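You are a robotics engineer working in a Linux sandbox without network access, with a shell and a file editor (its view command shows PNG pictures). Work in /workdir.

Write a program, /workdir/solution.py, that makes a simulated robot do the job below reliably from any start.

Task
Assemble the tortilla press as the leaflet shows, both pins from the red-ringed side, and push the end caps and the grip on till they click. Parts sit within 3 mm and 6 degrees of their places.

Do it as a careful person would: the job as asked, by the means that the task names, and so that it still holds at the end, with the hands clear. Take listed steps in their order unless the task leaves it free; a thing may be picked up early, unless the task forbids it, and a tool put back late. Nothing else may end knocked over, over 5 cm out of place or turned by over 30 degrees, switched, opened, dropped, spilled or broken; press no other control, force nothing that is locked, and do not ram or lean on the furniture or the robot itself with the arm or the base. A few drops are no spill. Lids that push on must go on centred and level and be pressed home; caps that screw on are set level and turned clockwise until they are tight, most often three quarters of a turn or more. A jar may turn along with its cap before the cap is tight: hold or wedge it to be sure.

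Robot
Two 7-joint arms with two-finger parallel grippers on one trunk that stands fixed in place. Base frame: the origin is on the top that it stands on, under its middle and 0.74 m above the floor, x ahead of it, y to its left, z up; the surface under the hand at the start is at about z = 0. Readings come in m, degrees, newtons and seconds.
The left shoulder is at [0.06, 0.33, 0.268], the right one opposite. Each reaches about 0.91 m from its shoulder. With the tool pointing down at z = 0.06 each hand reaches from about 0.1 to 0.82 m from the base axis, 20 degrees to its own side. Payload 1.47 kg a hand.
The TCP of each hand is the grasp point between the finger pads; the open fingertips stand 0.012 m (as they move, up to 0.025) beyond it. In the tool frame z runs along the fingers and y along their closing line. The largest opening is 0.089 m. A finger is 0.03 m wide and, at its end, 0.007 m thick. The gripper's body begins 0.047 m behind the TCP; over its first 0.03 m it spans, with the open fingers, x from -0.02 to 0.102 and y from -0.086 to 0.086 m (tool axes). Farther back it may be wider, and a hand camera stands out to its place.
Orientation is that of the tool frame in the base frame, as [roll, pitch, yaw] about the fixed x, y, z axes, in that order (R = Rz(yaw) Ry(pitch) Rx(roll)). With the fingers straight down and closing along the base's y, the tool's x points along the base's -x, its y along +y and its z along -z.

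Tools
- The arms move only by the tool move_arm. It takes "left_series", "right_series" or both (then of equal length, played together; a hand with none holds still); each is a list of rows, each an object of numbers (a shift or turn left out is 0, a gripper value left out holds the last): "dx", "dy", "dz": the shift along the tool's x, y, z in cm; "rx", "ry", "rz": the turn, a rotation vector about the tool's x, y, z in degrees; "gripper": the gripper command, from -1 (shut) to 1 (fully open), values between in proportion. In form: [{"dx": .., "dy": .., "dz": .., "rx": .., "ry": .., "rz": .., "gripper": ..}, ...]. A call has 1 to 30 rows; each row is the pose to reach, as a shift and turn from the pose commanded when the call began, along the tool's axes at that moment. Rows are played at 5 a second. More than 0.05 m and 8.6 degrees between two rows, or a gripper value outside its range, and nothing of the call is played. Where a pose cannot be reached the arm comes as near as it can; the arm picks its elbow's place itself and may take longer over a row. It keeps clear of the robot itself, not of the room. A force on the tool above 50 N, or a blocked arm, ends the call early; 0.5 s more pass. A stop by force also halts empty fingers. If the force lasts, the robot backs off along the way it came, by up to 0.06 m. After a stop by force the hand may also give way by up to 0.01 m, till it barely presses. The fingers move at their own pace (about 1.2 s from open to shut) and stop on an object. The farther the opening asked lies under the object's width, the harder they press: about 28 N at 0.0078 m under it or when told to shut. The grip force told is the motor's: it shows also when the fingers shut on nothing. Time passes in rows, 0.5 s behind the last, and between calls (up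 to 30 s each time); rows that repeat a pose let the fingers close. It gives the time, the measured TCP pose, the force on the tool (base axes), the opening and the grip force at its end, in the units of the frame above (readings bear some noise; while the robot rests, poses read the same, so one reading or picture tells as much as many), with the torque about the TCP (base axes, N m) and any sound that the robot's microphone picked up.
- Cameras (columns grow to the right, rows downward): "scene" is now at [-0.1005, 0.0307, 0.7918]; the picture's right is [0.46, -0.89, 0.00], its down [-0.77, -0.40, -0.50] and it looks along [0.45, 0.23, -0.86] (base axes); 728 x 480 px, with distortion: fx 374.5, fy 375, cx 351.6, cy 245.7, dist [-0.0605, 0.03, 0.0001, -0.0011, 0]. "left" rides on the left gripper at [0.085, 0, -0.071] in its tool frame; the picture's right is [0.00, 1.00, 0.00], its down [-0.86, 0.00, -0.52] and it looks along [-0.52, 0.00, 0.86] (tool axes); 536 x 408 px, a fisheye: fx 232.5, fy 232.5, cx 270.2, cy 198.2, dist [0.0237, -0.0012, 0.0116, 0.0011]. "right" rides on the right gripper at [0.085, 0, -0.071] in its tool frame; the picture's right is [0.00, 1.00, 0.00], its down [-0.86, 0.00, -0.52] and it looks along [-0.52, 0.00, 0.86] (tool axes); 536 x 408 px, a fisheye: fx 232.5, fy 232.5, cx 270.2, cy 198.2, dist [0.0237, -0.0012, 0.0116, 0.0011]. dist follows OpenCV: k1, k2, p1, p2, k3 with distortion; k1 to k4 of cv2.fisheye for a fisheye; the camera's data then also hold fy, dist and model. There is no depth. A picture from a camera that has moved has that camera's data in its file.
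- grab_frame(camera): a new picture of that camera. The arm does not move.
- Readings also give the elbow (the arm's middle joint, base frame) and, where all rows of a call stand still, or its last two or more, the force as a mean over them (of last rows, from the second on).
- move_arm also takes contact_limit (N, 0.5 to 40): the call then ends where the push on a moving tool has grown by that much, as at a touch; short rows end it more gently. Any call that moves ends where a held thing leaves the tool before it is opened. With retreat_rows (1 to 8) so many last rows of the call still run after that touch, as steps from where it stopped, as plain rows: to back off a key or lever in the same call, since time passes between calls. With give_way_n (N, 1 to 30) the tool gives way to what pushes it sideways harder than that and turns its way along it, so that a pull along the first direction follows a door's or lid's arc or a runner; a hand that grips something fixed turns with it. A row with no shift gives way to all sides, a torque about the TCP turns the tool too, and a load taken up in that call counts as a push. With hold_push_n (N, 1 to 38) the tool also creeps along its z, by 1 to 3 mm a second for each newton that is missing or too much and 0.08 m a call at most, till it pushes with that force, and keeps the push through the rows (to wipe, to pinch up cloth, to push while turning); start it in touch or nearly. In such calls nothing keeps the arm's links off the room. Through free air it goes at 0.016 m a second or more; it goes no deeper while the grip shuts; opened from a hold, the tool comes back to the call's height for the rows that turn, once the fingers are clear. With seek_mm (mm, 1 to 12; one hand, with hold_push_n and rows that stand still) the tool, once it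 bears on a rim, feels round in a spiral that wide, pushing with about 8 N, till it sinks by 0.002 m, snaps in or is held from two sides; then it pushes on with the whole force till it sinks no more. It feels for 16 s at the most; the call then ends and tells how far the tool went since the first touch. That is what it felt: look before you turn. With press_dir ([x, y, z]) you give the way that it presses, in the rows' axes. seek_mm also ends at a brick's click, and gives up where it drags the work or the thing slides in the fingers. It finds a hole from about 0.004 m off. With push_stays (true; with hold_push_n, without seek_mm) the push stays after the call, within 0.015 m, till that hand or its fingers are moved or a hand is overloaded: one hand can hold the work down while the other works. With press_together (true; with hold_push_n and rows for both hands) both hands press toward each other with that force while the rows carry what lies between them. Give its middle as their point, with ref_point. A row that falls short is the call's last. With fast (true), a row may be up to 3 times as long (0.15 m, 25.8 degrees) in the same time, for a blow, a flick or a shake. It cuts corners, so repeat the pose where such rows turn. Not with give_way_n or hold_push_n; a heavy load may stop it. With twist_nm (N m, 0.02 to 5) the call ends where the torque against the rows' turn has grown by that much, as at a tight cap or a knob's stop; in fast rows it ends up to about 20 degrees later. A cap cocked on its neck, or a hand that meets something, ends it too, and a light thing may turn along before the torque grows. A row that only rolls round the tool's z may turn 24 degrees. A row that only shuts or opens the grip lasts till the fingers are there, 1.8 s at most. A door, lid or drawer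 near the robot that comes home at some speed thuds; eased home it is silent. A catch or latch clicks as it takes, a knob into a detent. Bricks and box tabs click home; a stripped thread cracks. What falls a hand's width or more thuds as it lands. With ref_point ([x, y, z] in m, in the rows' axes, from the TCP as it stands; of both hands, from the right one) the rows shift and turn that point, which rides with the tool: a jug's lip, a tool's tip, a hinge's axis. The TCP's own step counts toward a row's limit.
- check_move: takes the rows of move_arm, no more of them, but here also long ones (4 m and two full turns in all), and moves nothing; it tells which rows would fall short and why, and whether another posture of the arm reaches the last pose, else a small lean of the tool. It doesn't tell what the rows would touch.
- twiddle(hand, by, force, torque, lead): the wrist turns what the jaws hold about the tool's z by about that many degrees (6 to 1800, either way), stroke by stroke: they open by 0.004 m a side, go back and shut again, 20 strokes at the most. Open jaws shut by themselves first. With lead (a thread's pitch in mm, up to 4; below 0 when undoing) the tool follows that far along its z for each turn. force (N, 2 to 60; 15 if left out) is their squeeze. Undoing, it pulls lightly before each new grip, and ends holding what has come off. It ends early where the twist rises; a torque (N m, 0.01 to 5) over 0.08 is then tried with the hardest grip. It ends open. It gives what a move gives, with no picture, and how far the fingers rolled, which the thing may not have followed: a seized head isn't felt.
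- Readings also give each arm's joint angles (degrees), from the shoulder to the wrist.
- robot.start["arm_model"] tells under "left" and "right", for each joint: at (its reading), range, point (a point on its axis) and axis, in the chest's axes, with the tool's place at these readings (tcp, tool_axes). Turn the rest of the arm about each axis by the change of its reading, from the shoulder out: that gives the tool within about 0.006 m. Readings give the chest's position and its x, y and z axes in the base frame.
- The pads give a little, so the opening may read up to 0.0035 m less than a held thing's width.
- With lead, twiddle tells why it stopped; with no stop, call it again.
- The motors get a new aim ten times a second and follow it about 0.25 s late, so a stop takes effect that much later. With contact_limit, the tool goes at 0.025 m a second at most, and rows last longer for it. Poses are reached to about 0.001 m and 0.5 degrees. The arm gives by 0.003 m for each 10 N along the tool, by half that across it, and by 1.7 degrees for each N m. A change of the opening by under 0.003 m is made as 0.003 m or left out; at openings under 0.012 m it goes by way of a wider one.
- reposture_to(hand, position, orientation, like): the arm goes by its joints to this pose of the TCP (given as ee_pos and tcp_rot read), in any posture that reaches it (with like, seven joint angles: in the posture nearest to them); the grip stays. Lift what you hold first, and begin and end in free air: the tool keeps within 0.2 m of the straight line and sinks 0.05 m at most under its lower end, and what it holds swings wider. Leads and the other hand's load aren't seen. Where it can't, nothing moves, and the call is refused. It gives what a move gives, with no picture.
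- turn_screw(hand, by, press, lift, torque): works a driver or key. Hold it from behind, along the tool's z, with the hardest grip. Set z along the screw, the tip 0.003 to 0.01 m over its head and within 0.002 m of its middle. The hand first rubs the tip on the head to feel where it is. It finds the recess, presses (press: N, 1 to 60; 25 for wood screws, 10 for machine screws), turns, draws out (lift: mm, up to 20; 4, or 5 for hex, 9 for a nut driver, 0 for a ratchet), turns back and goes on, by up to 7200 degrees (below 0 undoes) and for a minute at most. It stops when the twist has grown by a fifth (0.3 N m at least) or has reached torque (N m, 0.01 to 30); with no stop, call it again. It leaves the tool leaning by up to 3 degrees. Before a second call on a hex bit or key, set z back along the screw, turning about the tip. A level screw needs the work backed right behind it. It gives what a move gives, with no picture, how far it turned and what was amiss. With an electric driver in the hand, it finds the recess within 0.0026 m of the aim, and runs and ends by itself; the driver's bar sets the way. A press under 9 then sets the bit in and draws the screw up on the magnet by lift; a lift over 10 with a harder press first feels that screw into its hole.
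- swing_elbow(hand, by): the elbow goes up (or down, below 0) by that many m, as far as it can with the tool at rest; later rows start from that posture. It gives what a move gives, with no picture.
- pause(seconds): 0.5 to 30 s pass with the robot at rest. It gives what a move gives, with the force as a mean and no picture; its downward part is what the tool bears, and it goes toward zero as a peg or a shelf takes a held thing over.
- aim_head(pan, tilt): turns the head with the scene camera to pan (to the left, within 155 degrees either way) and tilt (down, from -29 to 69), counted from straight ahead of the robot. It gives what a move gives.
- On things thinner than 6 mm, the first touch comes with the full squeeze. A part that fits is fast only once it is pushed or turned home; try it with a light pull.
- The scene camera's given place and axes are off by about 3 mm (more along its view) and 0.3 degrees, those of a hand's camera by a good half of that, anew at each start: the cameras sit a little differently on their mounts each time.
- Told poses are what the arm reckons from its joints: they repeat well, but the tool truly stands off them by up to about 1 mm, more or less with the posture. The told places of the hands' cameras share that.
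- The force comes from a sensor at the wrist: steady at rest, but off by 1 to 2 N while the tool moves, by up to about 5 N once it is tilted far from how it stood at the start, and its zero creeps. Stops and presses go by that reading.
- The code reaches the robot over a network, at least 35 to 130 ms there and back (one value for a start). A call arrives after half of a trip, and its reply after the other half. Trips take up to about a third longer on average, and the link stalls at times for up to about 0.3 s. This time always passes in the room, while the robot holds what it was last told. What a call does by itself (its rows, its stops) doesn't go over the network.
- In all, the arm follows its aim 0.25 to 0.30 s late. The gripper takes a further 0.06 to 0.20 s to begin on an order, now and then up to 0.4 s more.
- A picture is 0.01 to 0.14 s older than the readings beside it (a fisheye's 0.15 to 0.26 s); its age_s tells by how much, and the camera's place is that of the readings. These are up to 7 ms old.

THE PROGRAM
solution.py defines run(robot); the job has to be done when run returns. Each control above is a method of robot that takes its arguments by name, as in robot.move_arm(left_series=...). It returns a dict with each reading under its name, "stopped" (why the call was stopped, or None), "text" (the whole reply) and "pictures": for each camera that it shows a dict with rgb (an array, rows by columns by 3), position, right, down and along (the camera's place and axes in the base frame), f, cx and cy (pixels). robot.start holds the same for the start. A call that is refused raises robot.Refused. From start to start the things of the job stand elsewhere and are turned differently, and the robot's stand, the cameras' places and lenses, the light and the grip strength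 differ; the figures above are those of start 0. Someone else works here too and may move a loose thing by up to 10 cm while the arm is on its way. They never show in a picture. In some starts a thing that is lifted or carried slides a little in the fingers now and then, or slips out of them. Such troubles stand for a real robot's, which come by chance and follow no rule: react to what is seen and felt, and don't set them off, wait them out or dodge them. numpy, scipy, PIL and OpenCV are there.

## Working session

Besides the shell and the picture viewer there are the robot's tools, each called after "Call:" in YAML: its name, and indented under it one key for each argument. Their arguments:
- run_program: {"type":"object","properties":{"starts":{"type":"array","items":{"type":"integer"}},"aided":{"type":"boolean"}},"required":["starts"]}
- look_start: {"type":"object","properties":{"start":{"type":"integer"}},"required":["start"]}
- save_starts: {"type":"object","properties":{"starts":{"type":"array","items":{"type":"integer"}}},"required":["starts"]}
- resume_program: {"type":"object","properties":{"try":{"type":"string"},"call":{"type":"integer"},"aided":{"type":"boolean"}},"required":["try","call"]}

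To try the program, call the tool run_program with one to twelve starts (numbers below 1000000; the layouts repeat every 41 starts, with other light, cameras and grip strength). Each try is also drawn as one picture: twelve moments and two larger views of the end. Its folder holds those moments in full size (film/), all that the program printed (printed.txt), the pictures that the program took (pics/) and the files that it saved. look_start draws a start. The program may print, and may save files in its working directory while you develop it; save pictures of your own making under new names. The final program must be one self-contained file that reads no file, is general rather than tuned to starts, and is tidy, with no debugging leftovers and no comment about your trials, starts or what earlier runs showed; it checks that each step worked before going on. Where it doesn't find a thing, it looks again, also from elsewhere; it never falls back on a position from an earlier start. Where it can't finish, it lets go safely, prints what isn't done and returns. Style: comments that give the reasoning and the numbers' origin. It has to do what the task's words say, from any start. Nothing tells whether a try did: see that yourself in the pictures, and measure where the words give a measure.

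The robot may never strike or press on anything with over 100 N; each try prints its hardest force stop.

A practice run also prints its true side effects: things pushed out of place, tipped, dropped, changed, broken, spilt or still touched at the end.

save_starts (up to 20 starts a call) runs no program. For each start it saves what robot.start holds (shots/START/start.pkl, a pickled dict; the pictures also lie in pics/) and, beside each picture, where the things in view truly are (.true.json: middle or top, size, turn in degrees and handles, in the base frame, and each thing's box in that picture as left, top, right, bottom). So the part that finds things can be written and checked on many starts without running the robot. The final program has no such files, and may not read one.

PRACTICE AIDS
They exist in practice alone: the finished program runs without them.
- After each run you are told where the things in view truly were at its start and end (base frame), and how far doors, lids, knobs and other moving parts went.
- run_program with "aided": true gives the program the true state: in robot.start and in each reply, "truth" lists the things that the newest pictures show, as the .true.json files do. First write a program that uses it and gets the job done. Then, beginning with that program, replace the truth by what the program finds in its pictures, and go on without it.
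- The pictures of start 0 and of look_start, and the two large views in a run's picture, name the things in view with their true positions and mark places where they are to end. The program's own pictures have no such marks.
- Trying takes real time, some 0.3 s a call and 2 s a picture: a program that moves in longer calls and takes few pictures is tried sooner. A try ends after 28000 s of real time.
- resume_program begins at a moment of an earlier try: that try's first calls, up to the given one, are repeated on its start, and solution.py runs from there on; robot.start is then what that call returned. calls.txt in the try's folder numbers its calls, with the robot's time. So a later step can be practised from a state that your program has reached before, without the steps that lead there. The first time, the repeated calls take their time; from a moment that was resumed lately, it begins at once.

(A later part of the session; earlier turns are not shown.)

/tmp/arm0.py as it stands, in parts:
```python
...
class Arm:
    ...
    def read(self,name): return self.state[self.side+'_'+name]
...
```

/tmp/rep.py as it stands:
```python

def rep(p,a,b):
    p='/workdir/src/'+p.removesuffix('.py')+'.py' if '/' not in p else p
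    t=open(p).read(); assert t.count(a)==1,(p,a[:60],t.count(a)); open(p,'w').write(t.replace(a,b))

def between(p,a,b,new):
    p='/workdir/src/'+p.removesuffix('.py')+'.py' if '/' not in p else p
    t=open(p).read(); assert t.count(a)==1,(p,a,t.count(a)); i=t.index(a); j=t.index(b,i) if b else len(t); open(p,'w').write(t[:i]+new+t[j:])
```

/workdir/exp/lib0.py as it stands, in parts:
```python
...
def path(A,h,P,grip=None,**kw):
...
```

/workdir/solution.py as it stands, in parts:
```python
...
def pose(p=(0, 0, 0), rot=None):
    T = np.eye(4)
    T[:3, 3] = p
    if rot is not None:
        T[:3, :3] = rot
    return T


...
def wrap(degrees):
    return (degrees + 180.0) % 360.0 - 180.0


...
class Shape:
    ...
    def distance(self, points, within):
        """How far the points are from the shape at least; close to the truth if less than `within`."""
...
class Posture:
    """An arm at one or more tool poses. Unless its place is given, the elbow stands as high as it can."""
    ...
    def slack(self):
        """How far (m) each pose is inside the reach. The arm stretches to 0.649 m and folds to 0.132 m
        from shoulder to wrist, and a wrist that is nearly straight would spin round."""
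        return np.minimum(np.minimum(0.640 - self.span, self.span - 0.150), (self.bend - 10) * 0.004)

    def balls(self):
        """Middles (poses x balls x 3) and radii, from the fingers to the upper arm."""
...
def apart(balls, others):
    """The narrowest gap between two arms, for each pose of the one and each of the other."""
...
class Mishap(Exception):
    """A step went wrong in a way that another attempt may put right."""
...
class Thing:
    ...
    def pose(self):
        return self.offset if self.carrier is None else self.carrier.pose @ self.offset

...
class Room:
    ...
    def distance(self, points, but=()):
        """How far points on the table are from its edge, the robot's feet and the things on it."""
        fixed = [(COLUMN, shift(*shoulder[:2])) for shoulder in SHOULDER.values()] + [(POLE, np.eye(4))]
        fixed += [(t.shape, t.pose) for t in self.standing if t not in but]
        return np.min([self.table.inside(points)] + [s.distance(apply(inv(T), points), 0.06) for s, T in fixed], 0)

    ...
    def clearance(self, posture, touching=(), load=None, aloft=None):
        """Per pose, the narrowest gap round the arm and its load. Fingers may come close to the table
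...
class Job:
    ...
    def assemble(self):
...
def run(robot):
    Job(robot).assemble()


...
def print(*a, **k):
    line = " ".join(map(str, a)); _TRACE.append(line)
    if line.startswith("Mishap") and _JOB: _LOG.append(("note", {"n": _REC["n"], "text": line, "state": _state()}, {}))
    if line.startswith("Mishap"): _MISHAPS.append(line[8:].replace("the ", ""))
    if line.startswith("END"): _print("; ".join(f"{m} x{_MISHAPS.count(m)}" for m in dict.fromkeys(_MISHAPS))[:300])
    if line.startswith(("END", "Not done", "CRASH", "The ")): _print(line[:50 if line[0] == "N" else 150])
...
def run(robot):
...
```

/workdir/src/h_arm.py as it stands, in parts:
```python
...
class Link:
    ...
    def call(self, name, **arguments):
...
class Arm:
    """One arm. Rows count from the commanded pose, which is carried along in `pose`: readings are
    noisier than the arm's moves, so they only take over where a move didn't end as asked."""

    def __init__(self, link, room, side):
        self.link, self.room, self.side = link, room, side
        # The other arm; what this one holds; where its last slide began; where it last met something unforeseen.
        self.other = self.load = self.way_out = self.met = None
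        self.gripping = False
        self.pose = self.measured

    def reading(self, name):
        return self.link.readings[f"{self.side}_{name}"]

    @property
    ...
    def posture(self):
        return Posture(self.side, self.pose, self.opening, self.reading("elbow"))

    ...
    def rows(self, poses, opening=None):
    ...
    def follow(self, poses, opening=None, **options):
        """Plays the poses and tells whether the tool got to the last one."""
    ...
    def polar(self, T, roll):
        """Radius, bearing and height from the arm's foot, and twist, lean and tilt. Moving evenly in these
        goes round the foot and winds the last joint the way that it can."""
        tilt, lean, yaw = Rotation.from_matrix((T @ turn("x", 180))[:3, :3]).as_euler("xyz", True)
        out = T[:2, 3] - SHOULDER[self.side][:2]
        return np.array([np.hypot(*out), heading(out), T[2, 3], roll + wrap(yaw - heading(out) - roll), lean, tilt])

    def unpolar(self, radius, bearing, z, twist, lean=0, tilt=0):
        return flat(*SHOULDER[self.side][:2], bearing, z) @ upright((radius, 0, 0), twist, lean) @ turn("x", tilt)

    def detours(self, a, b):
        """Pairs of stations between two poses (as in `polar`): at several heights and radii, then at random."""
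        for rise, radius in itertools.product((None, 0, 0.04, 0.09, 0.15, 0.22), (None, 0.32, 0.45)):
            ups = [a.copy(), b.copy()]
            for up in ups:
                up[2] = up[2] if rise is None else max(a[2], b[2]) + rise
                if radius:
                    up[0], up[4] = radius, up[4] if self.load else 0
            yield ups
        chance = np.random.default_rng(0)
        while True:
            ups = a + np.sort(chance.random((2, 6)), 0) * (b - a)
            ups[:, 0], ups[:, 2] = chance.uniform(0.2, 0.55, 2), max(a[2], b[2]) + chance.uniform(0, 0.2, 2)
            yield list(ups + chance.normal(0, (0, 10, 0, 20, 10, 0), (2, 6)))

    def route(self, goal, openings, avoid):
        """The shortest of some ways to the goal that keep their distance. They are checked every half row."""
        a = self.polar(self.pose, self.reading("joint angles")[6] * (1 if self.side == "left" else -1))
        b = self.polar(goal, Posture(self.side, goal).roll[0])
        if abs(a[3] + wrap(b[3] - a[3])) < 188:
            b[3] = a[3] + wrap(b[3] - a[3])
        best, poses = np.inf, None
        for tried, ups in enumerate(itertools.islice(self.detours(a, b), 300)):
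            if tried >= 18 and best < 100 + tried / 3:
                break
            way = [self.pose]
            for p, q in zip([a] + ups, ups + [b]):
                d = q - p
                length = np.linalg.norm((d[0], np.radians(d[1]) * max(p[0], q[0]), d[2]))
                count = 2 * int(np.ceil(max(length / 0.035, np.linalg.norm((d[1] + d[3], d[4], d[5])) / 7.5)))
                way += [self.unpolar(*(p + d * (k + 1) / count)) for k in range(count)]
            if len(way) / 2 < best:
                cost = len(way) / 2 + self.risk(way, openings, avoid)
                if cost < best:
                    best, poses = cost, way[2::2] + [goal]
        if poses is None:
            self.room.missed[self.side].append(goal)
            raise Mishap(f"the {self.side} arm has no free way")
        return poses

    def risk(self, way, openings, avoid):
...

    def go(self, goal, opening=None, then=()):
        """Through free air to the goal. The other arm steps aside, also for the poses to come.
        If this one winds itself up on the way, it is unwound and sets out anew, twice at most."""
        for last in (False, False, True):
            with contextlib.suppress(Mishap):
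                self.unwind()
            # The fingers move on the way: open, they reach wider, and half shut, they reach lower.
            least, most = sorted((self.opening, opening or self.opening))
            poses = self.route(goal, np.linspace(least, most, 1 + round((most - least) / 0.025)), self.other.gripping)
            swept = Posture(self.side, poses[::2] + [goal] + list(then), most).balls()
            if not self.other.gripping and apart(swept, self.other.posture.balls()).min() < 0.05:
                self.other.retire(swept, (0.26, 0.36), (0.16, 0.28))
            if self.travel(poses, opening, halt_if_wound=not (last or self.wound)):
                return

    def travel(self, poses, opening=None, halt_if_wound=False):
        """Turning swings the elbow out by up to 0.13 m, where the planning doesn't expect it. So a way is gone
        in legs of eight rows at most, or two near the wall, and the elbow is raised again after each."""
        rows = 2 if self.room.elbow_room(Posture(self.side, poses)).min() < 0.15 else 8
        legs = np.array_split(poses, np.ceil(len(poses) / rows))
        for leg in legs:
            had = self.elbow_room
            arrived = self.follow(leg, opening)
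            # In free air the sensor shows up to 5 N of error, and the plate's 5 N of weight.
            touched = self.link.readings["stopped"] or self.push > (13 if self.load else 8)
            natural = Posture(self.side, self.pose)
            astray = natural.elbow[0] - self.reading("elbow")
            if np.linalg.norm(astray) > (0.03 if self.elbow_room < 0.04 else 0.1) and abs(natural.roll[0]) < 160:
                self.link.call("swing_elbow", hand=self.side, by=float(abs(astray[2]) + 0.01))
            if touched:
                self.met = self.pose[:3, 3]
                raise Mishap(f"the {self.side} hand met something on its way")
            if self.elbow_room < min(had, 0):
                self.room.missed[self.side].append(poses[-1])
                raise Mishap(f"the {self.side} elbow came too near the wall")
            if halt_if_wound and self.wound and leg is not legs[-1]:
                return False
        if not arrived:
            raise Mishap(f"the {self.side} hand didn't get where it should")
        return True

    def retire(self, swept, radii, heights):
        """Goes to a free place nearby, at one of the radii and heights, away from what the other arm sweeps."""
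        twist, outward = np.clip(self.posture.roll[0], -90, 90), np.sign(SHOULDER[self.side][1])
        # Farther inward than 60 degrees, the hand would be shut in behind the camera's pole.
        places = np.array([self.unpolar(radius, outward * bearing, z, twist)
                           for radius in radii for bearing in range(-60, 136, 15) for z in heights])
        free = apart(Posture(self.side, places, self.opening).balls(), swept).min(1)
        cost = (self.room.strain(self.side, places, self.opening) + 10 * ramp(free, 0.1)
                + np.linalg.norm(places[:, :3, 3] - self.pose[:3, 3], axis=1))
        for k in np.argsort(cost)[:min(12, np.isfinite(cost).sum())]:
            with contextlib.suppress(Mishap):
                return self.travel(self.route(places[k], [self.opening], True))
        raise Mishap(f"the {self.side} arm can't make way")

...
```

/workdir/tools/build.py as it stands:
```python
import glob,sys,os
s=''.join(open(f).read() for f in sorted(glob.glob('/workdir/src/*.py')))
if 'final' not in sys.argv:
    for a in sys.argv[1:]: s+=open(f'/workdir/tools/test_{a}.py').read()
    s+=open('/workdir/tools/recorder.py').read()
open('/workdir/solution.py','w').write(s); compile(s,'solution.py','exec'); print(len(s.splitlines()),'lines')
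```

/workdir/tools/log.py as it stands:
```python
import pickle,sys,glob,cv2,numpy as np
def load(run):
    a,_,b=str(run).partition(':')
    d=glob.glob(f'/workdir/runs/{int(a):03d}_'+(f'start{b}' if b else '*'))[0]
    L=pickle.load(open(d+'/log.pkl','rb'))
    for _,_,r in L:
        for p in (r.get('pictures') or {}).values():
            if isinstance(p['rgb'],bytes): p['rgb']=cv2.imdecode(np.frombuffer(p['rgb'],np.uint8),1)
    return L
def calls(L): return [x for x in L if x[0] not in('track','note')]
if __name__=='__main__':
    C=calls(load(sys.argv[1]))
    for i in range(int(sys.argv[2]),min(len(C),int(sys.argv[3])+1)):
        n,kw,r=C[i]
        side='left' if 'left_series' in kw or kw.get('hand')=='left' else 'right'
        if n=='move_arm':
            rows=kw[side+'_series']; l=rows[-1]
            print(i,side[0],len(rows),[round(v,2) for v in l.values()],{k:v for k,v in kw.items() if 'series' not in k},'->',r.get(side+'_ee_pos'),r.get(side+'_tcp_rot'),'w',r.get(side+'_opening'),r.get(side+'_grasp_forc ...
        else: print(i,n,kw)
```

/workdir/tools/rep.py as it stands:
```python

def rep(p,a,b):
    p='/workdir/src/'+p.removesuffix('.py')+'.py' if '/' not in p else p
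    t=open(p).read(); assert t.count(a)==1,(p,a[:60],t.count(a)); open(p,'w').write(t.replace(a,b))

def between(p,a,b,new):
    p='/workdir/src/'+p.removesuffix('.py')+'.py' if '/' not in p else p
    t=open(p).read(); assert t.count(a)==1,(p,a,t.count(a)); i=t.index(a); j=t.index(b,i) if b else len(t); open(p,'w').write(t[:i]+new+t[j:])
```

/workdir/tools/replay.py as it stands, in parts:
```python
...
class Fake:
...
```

```bash
cd /workdir; export OMP_NUM_THREADS=1 OPENBLAS_NUM_THREADS=1; cat > /tmp/e.py <<'E'
exec(open('/workdir/tools/rep.py').read())
between('src/h_arm.py','    def detours(self','    def go(self','''    def detours(self, a, b):
        """Stations (as in `polar`) from a to b, by way of several heights and radii."""
        for rise, radius in itertools.product((None, 0, 0.04, 0.09, 0.15, 0.22), (None, 0.32, 0.45)):
            ups = [a.copy(), b.copy()]
            for up in ups:
                up[2] = up[2] if rise is None else max(a[2], b[2]) + rise
                if radius:
                    up[0], up[4] = radius, up[4] if self.load else 0
            yield np.array([a, *ups, b])

    def way(self, stations):
        """The tool's poses through the stations, at every half row."""
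        way = [self.pose]
        for p, q in zip(stations, stations[1:]):
            d = q - p
            length = np.linalg.norm((d[0], np.radians(d[1]) * max(p[0], q[0]), d[2]))
            count = 2 * int(np.ceil(max(length / 0.035, np.linalg.norm((d[1] + d[3], d[4], d[5])) / 7.5)))
            way += [self.unpolar(*(p + d * (k + 1) / count)) for k in range(count)]
        return way

    def route(self, goal, openings, avoid):
        """A short way to the goal that keeps its distance. If none of the plain detours is good,
        the best of them is bent about at random, and each bend that helps is kept."""
        a = self.polar(self.pose, self.reading("joint angles")[6] * (1 if self.side == "left" else -1))
        b = self.polar(goal, Posture(self.side, goal).roll[0])
        if abs(a[3] + wrap(b[3] - a[3])) < 188:
            b[3] = a[3] + wrap(b[3] - a[3])
        best, chosen, chance = np.inf, None, np.random.default_rng(len(self.room.missed[self.side]))

        def bends():
            for tried in range(500):
                if best < 100 + tried / 3:
                    return
                stations = np.vstack([a, np.linspace(*chosen[1:3], 5), b]) if len(chosen) == 4 else chosen.copy()
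                hump = np.exp(-((np.arange(5) - chance.uniform(0, 4)) / chance.uniform(0.5, 2)) ** 2)
                stations[1:-1] += hump[:, None] * chance.normal(0, (0.04, 8, 0.04, 20, 8, 0))
                yield stations

        for stations in itertools.chain(self.detours(a, b), bends()):
            way = self.way(stations)
            if len(way) / 2 < best:
                cost = len(way) / 2 + self.risk(way, openings, avoid)
                if cost < best:
                    best, chosen = cost, stations
        if best >= self.BLOCKED:
            self.room.missed[self.side].append(goal)
            raise Mishap(f"the {self.side} arm has no free way")
        return self.way(chosen)[2::2] + [goal]

    def risk(self, way, openings, avoid):
        """A way should keep 25 mm off everything and 10 mm inside the reach, except near its ends.
        What it lacks of that is counted in rows."""
        postures = [Posture(self.side, way, opening) for opening in openings]
        free = np.min([self.room.clearance(posture, (), self.load, self.other.load) for posture in postures], 0)
        if avoid:
            free = np.minimum(free, apart(postures[-1].balls(), self.other.posture.balls())[:, 0] - 0.02)
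        risk, blocked, grown = 0, False, 0.005 * np.arange(len(way))
        for margin, wanted in ((free, 0.025), (postures[0].slack(), 0.01)):
            eased = np.minimum(margin[0] + grown, margin[-1] + grown[::-1])
            blocked |= (margin < np.minimum(eased - 0.012, 0.002)).any()
            lacking = np.maximum(np.minimum(eased, wanted) - margin, 0)
            risk += 2500 * lacking.max() + 50 * lacking.sum()
        return risk + blocked * self.BLOCKED

''')
rep('src/h_arm.py','''only take over where a move didn't end as asked."""

''','''only take over where a move didn't end as asked."""

    BLOCKED = 1e4       # the cost of a way on which something would be touched

''')
between('src/h_arm.py','    def travel(self','    def retire(self','''    def travel(self, poses, opening=None, halt_if_wound=False):
        """Turning swings the elbow out by up to 35 mm a row, where the planning doesn't expect it. So a way is
        gone in legs of eight rows at most, and fewer near the wall, and the elbow is raised again after each."""
        while len(poses):
            had = self.elbow_room
            leg = np.array_split(poses, np.ceil(len(poses) / int(np.clip(1 + had / 0.035, 1, 8))))[0]
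            arrived, poses = self.follow(leg, opening), poses[len(leg):]
            # In free air the sensor shows up to 5 N of error, and the plate's 5 N of weight.
            touched = self.link.readings["stopped"] or self.push > (13 if self.load else 8)
            natural = Posture(self.side, self.pose)
            astray = natural.elbow[0] - self.reading("elbow")
            if np.linalg.norm(astray) > (0.06 if self.elbow_room < 0.04 else 0.1) and abs(natural.roll[0]) < 160:
                self.link.call("swing_elbow", hand=self.side, by=float(abs(astray[2]) + 0.01))
            if touched:
                self.met = self.pose[:3, 3]
                raise Mishap(f"the {self.side} hand met something on its way")
            if len(poses) and self.elbow_room < min(had, 0):
                self.room.missed[self.side].append(poses[-1])
                raise Mishap(f"the {self.side} elbow came too near the wall")
            if len(poses) and halt_if_wound and self.wound:
                return False
        if not arrived:
            raise Mishap(f"the {self.side} hand didn't get where it should")
        return True

''')
E
python3 /tmp/e.py; cat > tools/routes.py <<'E'
"""Old (as run) against new route search on the calls of a run."""
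import sys,glob,time; sys.path.insert(0,'/workdir/tools')
from replay import *
def test(run):
    a,b=run.split(':'); ns={'__name__':'sol'}
    exec(compile(open(f'/workdir/runs/{int(a):03d}_start{b}/solution.py').read().split('# ---- development only')[0],'sol','exec'),ns); ns['print']=lambda *a,**k:None
    Old=ns['Arm']; n2=dict(ns); exec(open('/workdir/src/h_arm.py').read(),n2); New=n2['Arm']; old=Old.route
    tot=[0,0,0]
    def route(self,goal,openings,avoid):
        new=New.__new__(New); new.__dict__=self.__dict__; missed=list(self.room.missed[self.side])
        def cost(P):
            if P is None: return np.inf
            W=[self.pose]
            for T in P[:-1]: W+=[ns['steps'](W[-1],T,1,360)[0]] if 0 else [T]
            return len(P)+new.risk(W,openings,avoid)
        t=time.process_time()
        try: N=new.route(goal,openings,avoid)
        except ns['Mishap']: N=None
        t1=time.process_time(); self.room.missed[self.side][:]=missed
        try: O=old(self,goal,openings,avoid)
        except ns['Mishap'] as e: O=None; err=e
        t2=time.process_time(); tot[0]+=1; tot[1]+=t1-t; tot[2]+=t2-t1
        if O is None or N is None or len(O)!=len(N) or t1-t>1.5: print(run,robot.k,self.side,'old %.0f (%s rows %.1fs) new %.0f (%s rows %.1fs)'%(cost(O),O and len(O),t2-t1,cost(N),N and len(N),t1-t),flush=True)
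        if O is None: raise err
        return O
    Old.route=route
    robot=Fake(calls(load(run)),10**9)
    try: ns['Job'](robot).assemble()
    except Stop as e: print(e)
    print(run,'routes %d new %.0fs old %.0fs'%tuple(tot))
for r in sys.argv[1:]: test(r)
E
(python3 tools/routes.py 33:148 33:140 33:103 > /tmp/r1.txt 2>&1 &  python3 tools/routes.py 33:150 33:153 33:144 33:129 > /tmp/r2.txt 2>&1; wait); cat /tmp/r1.txt /tmp/r2.txt
```

```text
33:148 11 left old 83 (35 rows 0.2s) new 65 (33 rows 0.2s)
33:148 54 left old 30 (29 rows 0.2s) new 81 (25 rows 0.2s)
33:148 118 left old inf (None rows 3.6s) new 95 (40 rows 0.5s)
33:148 118 left old 111 (51 rows 4.0s) new 96 (45 rows 0.3s)
33:148 305 left old inf (None rows 3.3s) new 95 (37 rows 0.4s)
33:148 311 left old inf (None rows 3.2s) new 70 (45 rows 0.4s)
33:148 332 left old inf (None rows 4.4s) new 91 (42 rows 0.7s)
33:148 338 left old inf (None rows 3.0s) new 101 (44 rows 0.5s)
33:148 359 left old inf (None rows 3.2s) new 52 (42 rows 0.7s)
33:148 365 left old inf (None rows 3.5s) new 79 (54 rows 0.5s)
33:148 386 left old inf (None rows 3.5s) new 88 (46 rows 0.4s)
33:148 392 left old 93 (55 rows 2.4s) new 77 (59 rows 0.4s)
33:148 routes 72 new 8s old 37s
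33:140 8 left old 55 (35 rows 0.2s) new 88 (33 rows 0.2s)
33:140 104 left old inf (None rows 3.6s) new 98 (44 rows 0.5s)
33:140 104 left old inf (None rows 4.0s) new 96 (43 rows 0.6s)
33:140 routes 74 new 5s old 11s
33:103 12 left old 26 (25 rows 0.1s) new 52 (23 rows 0.1s)
33:103 187 left old inf (None rows 2.4s) new 101 (34 rows 0.6s)
33:103 187 left old 112 (40 rows 2.6s) new 96 (39 rows 0.6s)
33:103 199 left old 80 (36 rows 1.8s) new 98 (37 rows 0.4s)
33:103 335 left old 70 (39 rows 0.3s) new 67 (47 rows 0.3s)
33:103 routes 60 new 5s old 10s
33:150 189 right old inf (None rows 3.0s) new 68 (23 rows 0.3s)
33:150 189 right old inf (None rows 2.8s) new 68 (26 rows 0.3s)
33:150 189 right old inf (None rows 3.2s) new 43 (28 rows 0.6s)
33:150 189 right old inf (None rows 2.8s) new 78 (38 rows 0.5s)
33:150 189 right old inf (None rows 3.0s) new 83 (40 rows 0.3s)
33:150 189 right old inf (None rows 2.8s) new 101 (43 rows 0.6s)
33:150 189 right old inf (None rows 2.5s) new 89 (32 rows 0.2s)
33:150 207 right old inf (None rows 3.4s) new 68 (40 rows 0.3s)
33:150 207 right old inf (None rows 2.3s) new 86 (33 rows 0.3s)
33:150 207 right old inf (None rows 2.5s) new 86 (51 rows 0.4s)
33:150 routes 61 new 6s old 31s
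33:153 113 left old inf (None rows 3.7s) new 110 (49 rows 1.3s)
33:153 113 left old inf (None rows 3.5s) new 122 (59 rows 2.8s)
33:153 131 left old inf (None rows 2.6s) new 103 (46 rows 0.6s)
33:153 131 left old inf (None rows 2.7s) new 112 (44 rows 1.1s)
33:153 331 left old inf (None rows 3.7s) new 111 (44 rows 0.9s)
33:153 331 left old inf (None rows 2.8s) new 107 (39 rows 1.4s)
33:153 routes 56 new 11s old 22s
33:144 8 left old 41 (35 rows 0.1s) new 67 (34 rows 0.1s)
33:144 249 left old 97 (37 rows 2.6s) new 97 (32 rows 0.6s)
33:144 323 left old 91 (54 rows 2.3s) new 91 (48 rows 0.4s)
33:144 routes 56 new 4s old 8s
33:129 routes 45 new 3s old 3s
```

```bash
cd /workdir; export OMP_NUM_THREADS=1 OPENBLAS_NUM_THREADS=1; cat > /tmp/e.py <<'E'
exec(open('/workdir/tools/rep.py').read())
rep('src/h_arm.py','if best < 100 + tried / 3:','if best < 50 + tried / 3:')
rep('src/h_arm.py','(0.04, 8, 0.04, 20, 8, 0))','(0.04, 8, 0.04, 20, 0 if self.load else 8, 0))')
E
python3 /tmp/e.py; (python3 tools/routes.py 33:148 33:140 33:103 > /tmp/r1.txt 2>&1 &  python3 tools/routes.py 33:150 33:153 33:144 33:129 > /tmp/r2.txt 2>&1; wait); cat /tmp/r1.txt /tmp/r2.txt | sed 's/ rows / /g; s/33://' | paste - - | cut -c1-170; grep -n "doesn't sit" -B12 -A10 runs/033_start150/trace.txt | cut -c1-150
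```

```text
148 11 left old 83 (35 0.2s) new 42 (33 0.2s)	148 54 left old 30 (29 0.2s) new 28 (28 0.2s)
148 118 left old inf (None 3.2s) new 47 (39 0.4s)	148 118 left old 111 (51 3.7s) new 65 (47 0.6s)
148 305 left old inf (None 3.2s) new 46 (40 0.5s)	148 311 left old inf (None 3.2s) new 66 (44 0.7s)
148 332 left old inf (None 3.1s) new 60 (41 0.7s)	148 338 left old inf (None 3.1s) new 46 (46 0.6s)
148 359 left old inf (None 3.5s) new 52 (42 1.1s)	148 365 left old inf (None 3.2s) new 60 (60 0.5s)
148 386 left old inf (None 3.2s) new 50 (47 0.6s)	148 392 left old 93 (55 3.7s) new 63 (62 0.9s)
148 routes 72 new 10s old 36s	140 8 left old 55 (35 0.2s) new 49 (33 0.2s)
140 104 left old inf (None 5.4s) new 48 (48 1.1s)	140 104 left old inf (None 3.8s) new 69 (46 1.0s)
140 293 right old 84 (29 0.2s) new 32 (32 0.2s)	140 routes 74 new 6s old 13s
103 12 left old 26 (25 0.1s) new 36 (24 0.1s)	103 99 right old 46 (16 0.1s) new 46 (21 0.1s)
103 103 right old 60 (18 0.1s) new 45 (21 0.1s)	103 187 left old inf (None 2.6s) new 70 (34 0.8s)
103 187 left old 112 (40 2.8s) new 68 (39 1.1s)	103 199 left old 80 (36 1.5s) new 56 (37 0.3s)
103 335 left old 70 (39 0.2s) new 44 (44 0.6s)	103 routes 60 new 6s old 10s
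150 189 right old inf (None 2.1s) new 44 (22 0.2s)	150 189 right old inf (None 2.2s) new 50 (27 0.3s)
150 189 right old inf (None 2.3s) new 43 (28 0.4s)	150 189 right old inf (None 2.4s) new 58 (39 0.5s)
150 189 right old inf (None 2.8s) new 36 (36 0.4s)	150 189 right old inf (None 3.2s) new 65 (48 0.6s)
150 189 right old inf (None 2.8s) new 43 (31 0.5s)	150 207 right old inf (None 2.4s) new 57 (46 0.4s)
150 207 right old inf (None 2.5s) new 52 (35 0.4s)	150 207 right old inf (None 2.9s) new 59 (48 1.0s)
150 routes 61 new 7s old 28s	153 113 left old inf (None 3.6s) new 101 (47 2.8s)
153 113 left old inf (None 3.9s) new 114 (57 3.1s)	153 131 left old inf (None 3.6s) new 91 (46 1.7s)
153 131 left old inf (None 3.1s) new 105 (43 2.4s)	153 331 left old inf (None 3.3s) new 78 (43 1.3s)
153 331 left old inf (None 3.1s) new 82 (43 1.6s)	153 routes 56 new 15s old 23s
144 8 left old 41 (35 0.1s) new 51 (34 0.1s)	144 117 right old 47 (17 0.1s) new 44 (21 0.1s)
144 122 right old 57 (17 0.1s) new 45 (21 0.1s)	144 249 left old 97 (37 2.5s) new 58 (30 0.7s)
144 323 left old 91 (54 2.2s) new 59 (50 0.5s)	144 routes 56 new 4s old 7s
129 routes 45 new 2s old 2s	
129-   #203 t=318.2 l lim=5 F=[0.1, 0.0, -0.6] w=0.0192 
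130-   #204 t=323.0 l lim=5 F=[-0.4, -0.5, -3.7] w=0.0192 TOUCH
131-   short by 0.9
132-   #207 track base True 0.58/0.58/0.56/0.57/0.21 n=208 d=(-0.4 -0.2 -0.1 | 0.0 0.0 -0.2)
133-   #207 track pin True 0.85/0.85/0.85 n=28 d=(-2.2 0.2 0.0 | 0.0 0.0 -0.8)
134-   seated pin True (-2.2 0.2 0.0 | 0.0 0.0 -0.8)
135-   seated pin True (-2.2 0.2 0.0 | 0.0 0.0 -0.8)
136-#207 t=325.5 pick cap left lean 0 at (157.9 -129.0 9.7 | 0.0 3.0 -137.9)
137-   #213 track cap True 0.96/0.96/0.96 n=38 d=(-0.2 0.1 -0.0 | 0.0 0.0 -0.1)
138-   #214 t=347.2 l lim=6 F=[0.4, -0.2, 0.1] w=0.0332 
139-#217 t=350.6 present left
140-   #221 track cap held False 0.46/0.46/0.72/0.72/0.04 n=31 d=(0.0 0.0 0.0 | 0.0 0.0 0.0)
141:Mishap: the cap doesn't sit in the fingers as it should
142-#221 t=357.3 recover 
143-   seated pin True (-2.2 0.2 0.0 | 0.0 0.0 -0.8)
144-#221 t=357.3 present left
145-   #223 track cap held False 0.46/0.46/0.71/0.71/0.04 n=30 d=(0.0 0.0 0.0 | 0.0 0.0 0.0)
146:Mishap: the cap doesn't sit in the fingers as it should
147-#223 t=358.4 recover 
148-#223 t=358.4 lay left
149-   #227 track cap held False 0.46/0.46/0.69/0.71/0.04 n=32 d=(0.0 0.0 0.0 | 0.0 0.0 0.0)
150-   #228 t=369.5 l lim=4 F=[0.4, -0.2, 0.6] w=0.0208 TOUCH
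151-   lowered to -0.1
152-   seated pin True (-2.2 0.2 0.0 | 0.0 0.0 -0.8)
153-#230 t=372.0 inspect cap
154-   #233 search cap(160.2 -127.1 9.7 | 0.0 3.0 -136.7)
155-   hole 0.5744656
156-#235 t=378.2 pick cap left lean 0 at (160.2 -127.6 9.7 | 0.0 3.0 -138.1)
```

```bash
cd /workdir; export OMP_NUM_THREADS=1 OPENBLAS_NUM_THREADS=1; sed -n 156,175p runs/033_start150/trace.txt | cut -c1-150; python3 tools/log.py 33:150 213 221 | grep -v grab | sed 's/\[[^]]*\] {[^}]*} ->//' | cut -c1-150; sed -n '/def track(self/,/def hole/p' src/j_sight.py; N=$(grep "track cap held True" runs/033_start150/trace.txt | sed 's/ *#\([0-9]*\).*/\1/' | awk '$1>235' | head -1); python3 tools/show.py 33:150 cap 50 213 221 221r 227r $N ${N}r
```

```text
#235 t=378.2 pick cap left lean 0 at (160.2 -127.6 9.7 | 0.0 3.0 -138.1)
   #237 track cap True 0.95/0.95/0.95 n=38 d=(-0.1 -0.7 -0.0 | -0.0 0.0 0.2)
   #238 t=382.7 l lim=6 F=[0.3, 0.2, 0.1] w=0.0341 
#241 t=386.0 present left
   #245 track cap held True 0.67/0.67/0.94 n=24 d=(-0.9 -0.0 -2.4 | -0.0 0.4 -0.0)
   #245 track base True 0.77/0.77/0.77 n=180 d=(1.0 0.0 -0.0 | 0.0 0.0 -0.0)
   #246 t=394.4 l lim=5 F=[0.3, 0.1, 0.0] w=0.0208 
   #247 track cap held True 0.93/0.93/0.96 n=21 d=(-0.1 -0.0 -0.1 | 0.0 0.0 -0.0)
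   #247 track base True 0.74/0.74/0.75 n=154 d=(0.1 -0.1 -0.1 | 0.0 0.0 -0.1)
   #248 t=395.8 l lim=5 F=[0.4, 0.0, 0.0] w=0.0208 
   #249 t=397.8 l lim=5 F=[1.6, 1.1, -0.2] w=0.0208 
   short by 0.1
   #250 track pin True 0.53/0.67/0.93 n=49 d=(4.3 0.0 -0.1 | 0.0 0.0 0.3)
   #253 track base True 0.76/0.75/0.75 n=219 d=(-0.3 0.6 -0.0 | 0.0 0.0 -0.1)
   #253 track cap True 1.00/1.00/1.00 n=26 d=(0.6 0.1 0.0 | 0.0 0.0 -0.0)
   seated cap True (0.6 0.1 0.0 | 0.0 0.0 -0.0)
#253 t=400.4 click_cap pin cap
   #256 track base True 0.57/0.57/0.49/0.66/0.28 n=166 d=(-0.8 0.4 -0.1 | 0.0 0.0 0.1)
   #256 track pin True 0.85/0.86/0.84 n=42 d=(-0.3 0.1 -0.0 | 0.0 0.0 -0.0)
   #256 track cap True 0.89/0.89/0.89 n=28 d=(0.0 0.2 -0.1 | 0.0 0.0 -0.0)
214 l 13  [0.1699, -0.1186, 0.0295] [180.0, 2.9, -138.1] w 0.0332 0.1 F [0.4, -0.2, 0.1] 347.2   
215 l 1  [0.1699, -0.1185, 0.0294] [180.0, 2.9, -138.1] w 0.0208 25.0 F [0.3, 0.0, 0.2] 348.6   
216 l 1  [0.1699, -0.1185, 0.0294] [180.0, 2.9, -138.1] w 0.0208 24.5 F [0.3, 0.1, 0.2] 349.3   
217 l 4  [0.1698, -0.118, 0.074] [-180.0, 3.0, -138.1] w 0.0208 25.1 F [0.4, 0.0, 0.0] 350.6   
218 l 7  [0.197, 0.04, 0.1525] [179.8, 2.3, -136.8] w 0.0208 25.3 F [0.4, -0.1, 0.0] 353.4   
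219 l 7  [0.3652, 0.1618, 0.1454] [179.6, -0.2, -132.6] w 0.0208 24.7 F [0.7, -0.5, 0.1] 355.4   
220 l 6  [0.4935, 0.0917, 0.1122] [179.7, -0.2, -132.7] w 0.0208 25.1 F [0.3, 0.1, -0.2] 357.3   
    def track(self, thing, picture, tight, loose, pivot=None, guesses=(), sure=0, doubt=None):
        """Measures a thing again. It is taken to be within `tight` of its last pose, unless it fits clearly
        better within `loose`: one view can't tell all freedoms apart. Guesses (pose, reach, the gain that they
        need) are tried while the score is poor or under `sure`, or if that pose was a rough one. Tells whether
        the thing is there, or None if too little of its place shows or the score lies in the range of `doubt`."""
        on_metal = thing.kind is PLATES and thing.carrier is self.room.base
        screens, known = self.screens([thing]), KNOWN[BASES if on_metal else thing.kind]
        pivot = level(thing.pose @ pose(thing.kind.middle)) if pivot is None else pivot
        # Looking far for edges, a faint one may be taken over by a strong neighbour.
        near, far = (Fit(thing.shape, thing.pose, [picture], tight, reach, screens, pivot) for reach in (2, 6))
        best = far if far.score > near.score + 0.03 else near
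        if best.count < 12:
            return None
        for T, reach, gain in itertools.chain([(thing.pose, 16, 0.05)], guesses):
            fit = Fit(thing.shape, T, [picture], loose, reach, screens, pivot)
            if fit.score > best.score + gain and fit.count > 0.5 * best.count:
                best = fit
            if best.score > max(known + 0.15, sure) and thing.inspected:
                break
        if doubt and doubt[0] < best.score < doubt[1]:
            return None
        if best.score > known:
            lying_lever = thing.kind is LEVERS and not isinstance(thing.carrier, Arm)
            thing.put(self.endwise(picture, best.pose, screens) if lying_lever else best.pose, thing.carrier)
        return bool(best.score > known)

    def endwise(self, picture, T, screens):
        """The lever's long edges fit anywhere along it, and the gleam on its eye can pass for the bar's end.
        So it is slid along with only the edges across it counting. To move it takes 2.5 more of their samples."""
        def evidence(slid):
            edges = Edges(picture, LEVER, slid, 2, screens)
            crosswise = edges.weight * (np.abs(LEVER.tangents[edges.index, 1]) < 0.7)
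            return crosswise @ (np.minimum(edges.pull(slid, 0.9)[2], 1) - 0.3)

        shifts = np.arange(-24, 25) * 0.75 * MM
        found = np.array([evidence(T @ shift(0, by)) for by in shifts])
        return T @ shift(0, shifts[found.argmax()]) if found.max() > found[22:27].max() + 2.5 else T

    def track_lying(self, part, picture):
        """On the table a lever scores over 0.85; moved along itself, it still gets 0.6 by its long edges."""
        slides = range(-120, 121, 15) if part.kind is LEVERS and part.carrier is None else ()
        guesses = ((part.pose @ shift(0, by * MM), 16, 0.05) for by in slides)
        return self.track(part, picture, (3, 3, 0, 0, 0, 4), (8, 8, 0, 0, 0, 10), guesses=guesses, sure=0.85)

    def track_base(self, picture):
        """Once the plate hides most of the base, what lies on it helps to find it again."""
        base = self.room.base

        def guesses():
            yield Fit(BASE, base.pose, [picture], (8, 8, 0, 0, 0, 4), 16, self.screens(self.room.press),
                      riders=self.room.riders).pose, 8, 0.05
            for x, y, yaw in itertools.product((0, -0.006, 0.006), (0, -0.006, 0.006), (0, -2.5, 2.5)):
                yield base.pose @ flat(x, y, yaw), 4, 0.05

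        # A plate held over it shades the few edges that still show, and the shadow's border may pass for one.
        # A base that has moved scores under 0.2.
        shaded = any(arm.load and arm.load.kind is PLATES for arm in self.arms.values())
        found = self.track(base, picture, (1.5, 1.5, 0.3, 0, 0, 0.5), (8, 8, 0.3, 0, 0, 4), guesses=guesses(),
                           doubt=(0.3, 0.7) if shaded else None)
        # It stands on the table; its measured height only takes up the camera's own error.
        base.put(flat(*base.pose[:2, 3], yaw_of(base.pose), np.clip(base.pose[2, 3], -0.8 * MM, 0.8 * MM)))
        return found

    def track_load(self, arm, picture):
        """The jaws centre a part and square it, but between them its weight may make it sink and tip.
        From above that hardly shows on a narrow part, so there it is only believed on strong evidence."""
        part = arm.load
        pads = level(arm.pose @ shift(z=fingertip(arm.opening) - 0.008))
        tips = [0] if part.kind is CAPS else (0, 7, -7, 14, -14, 22, -22, 32)
        guesses = ((pads @ shift(z=-sunk * MM) @ turn("y", tipped) @ inv(pads) @ part.pose, 8, 0.1)
                   for tipped in tips for sunk in (0, 6, 12))
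        # Flat flanks lie truer in the pads than a picture can tell.
        askew = 0 if part.kind in (PLATES, LINERS) else 0.5
        sinking, tipping = {CAPS: (6, 1.5), LEVERS: (1.5, 1)}.get(part.kind, (6, 6))
        tight, loose = (0.4, 0.3, 0.7, 0, 0.5, askew), (1, 0.5, sinking, 0, tipping, 2 * askew)
        if part.kind is PINS:
            # Its tip sinks by 1.3 mm a degree, and a good fit, which scores over 0.85, tells its slope to a degree.
            return self.track(part, picture.near, (1, 0.5, 3, 0, 4, 1), loose, pads, guesses, sure=0.85)
        return self.track(part, picture.near, tight, loose, pads, guesses)

    def hole(self, picture, T):
```

View /tmp/show.png

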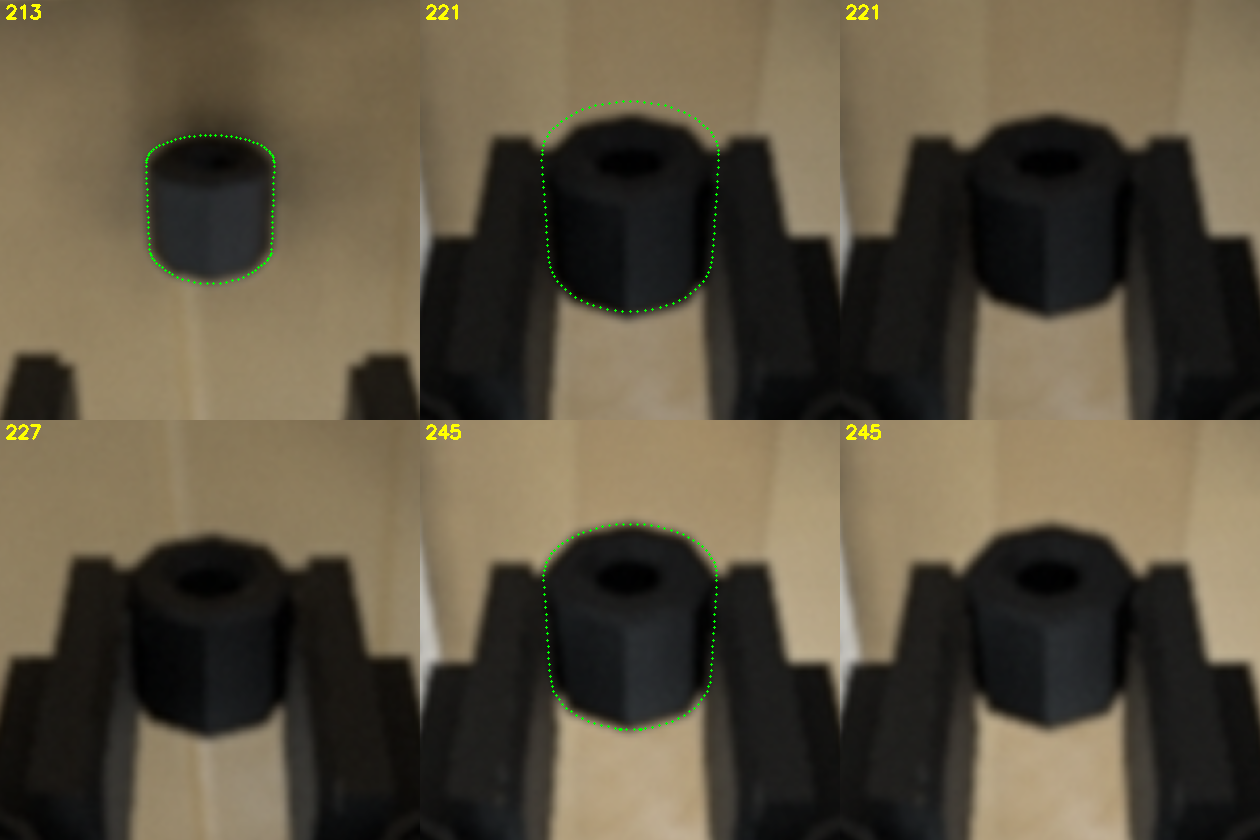

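```bash
cd /workdir; python3 tools/build.py
```

```text
2387 lines
```

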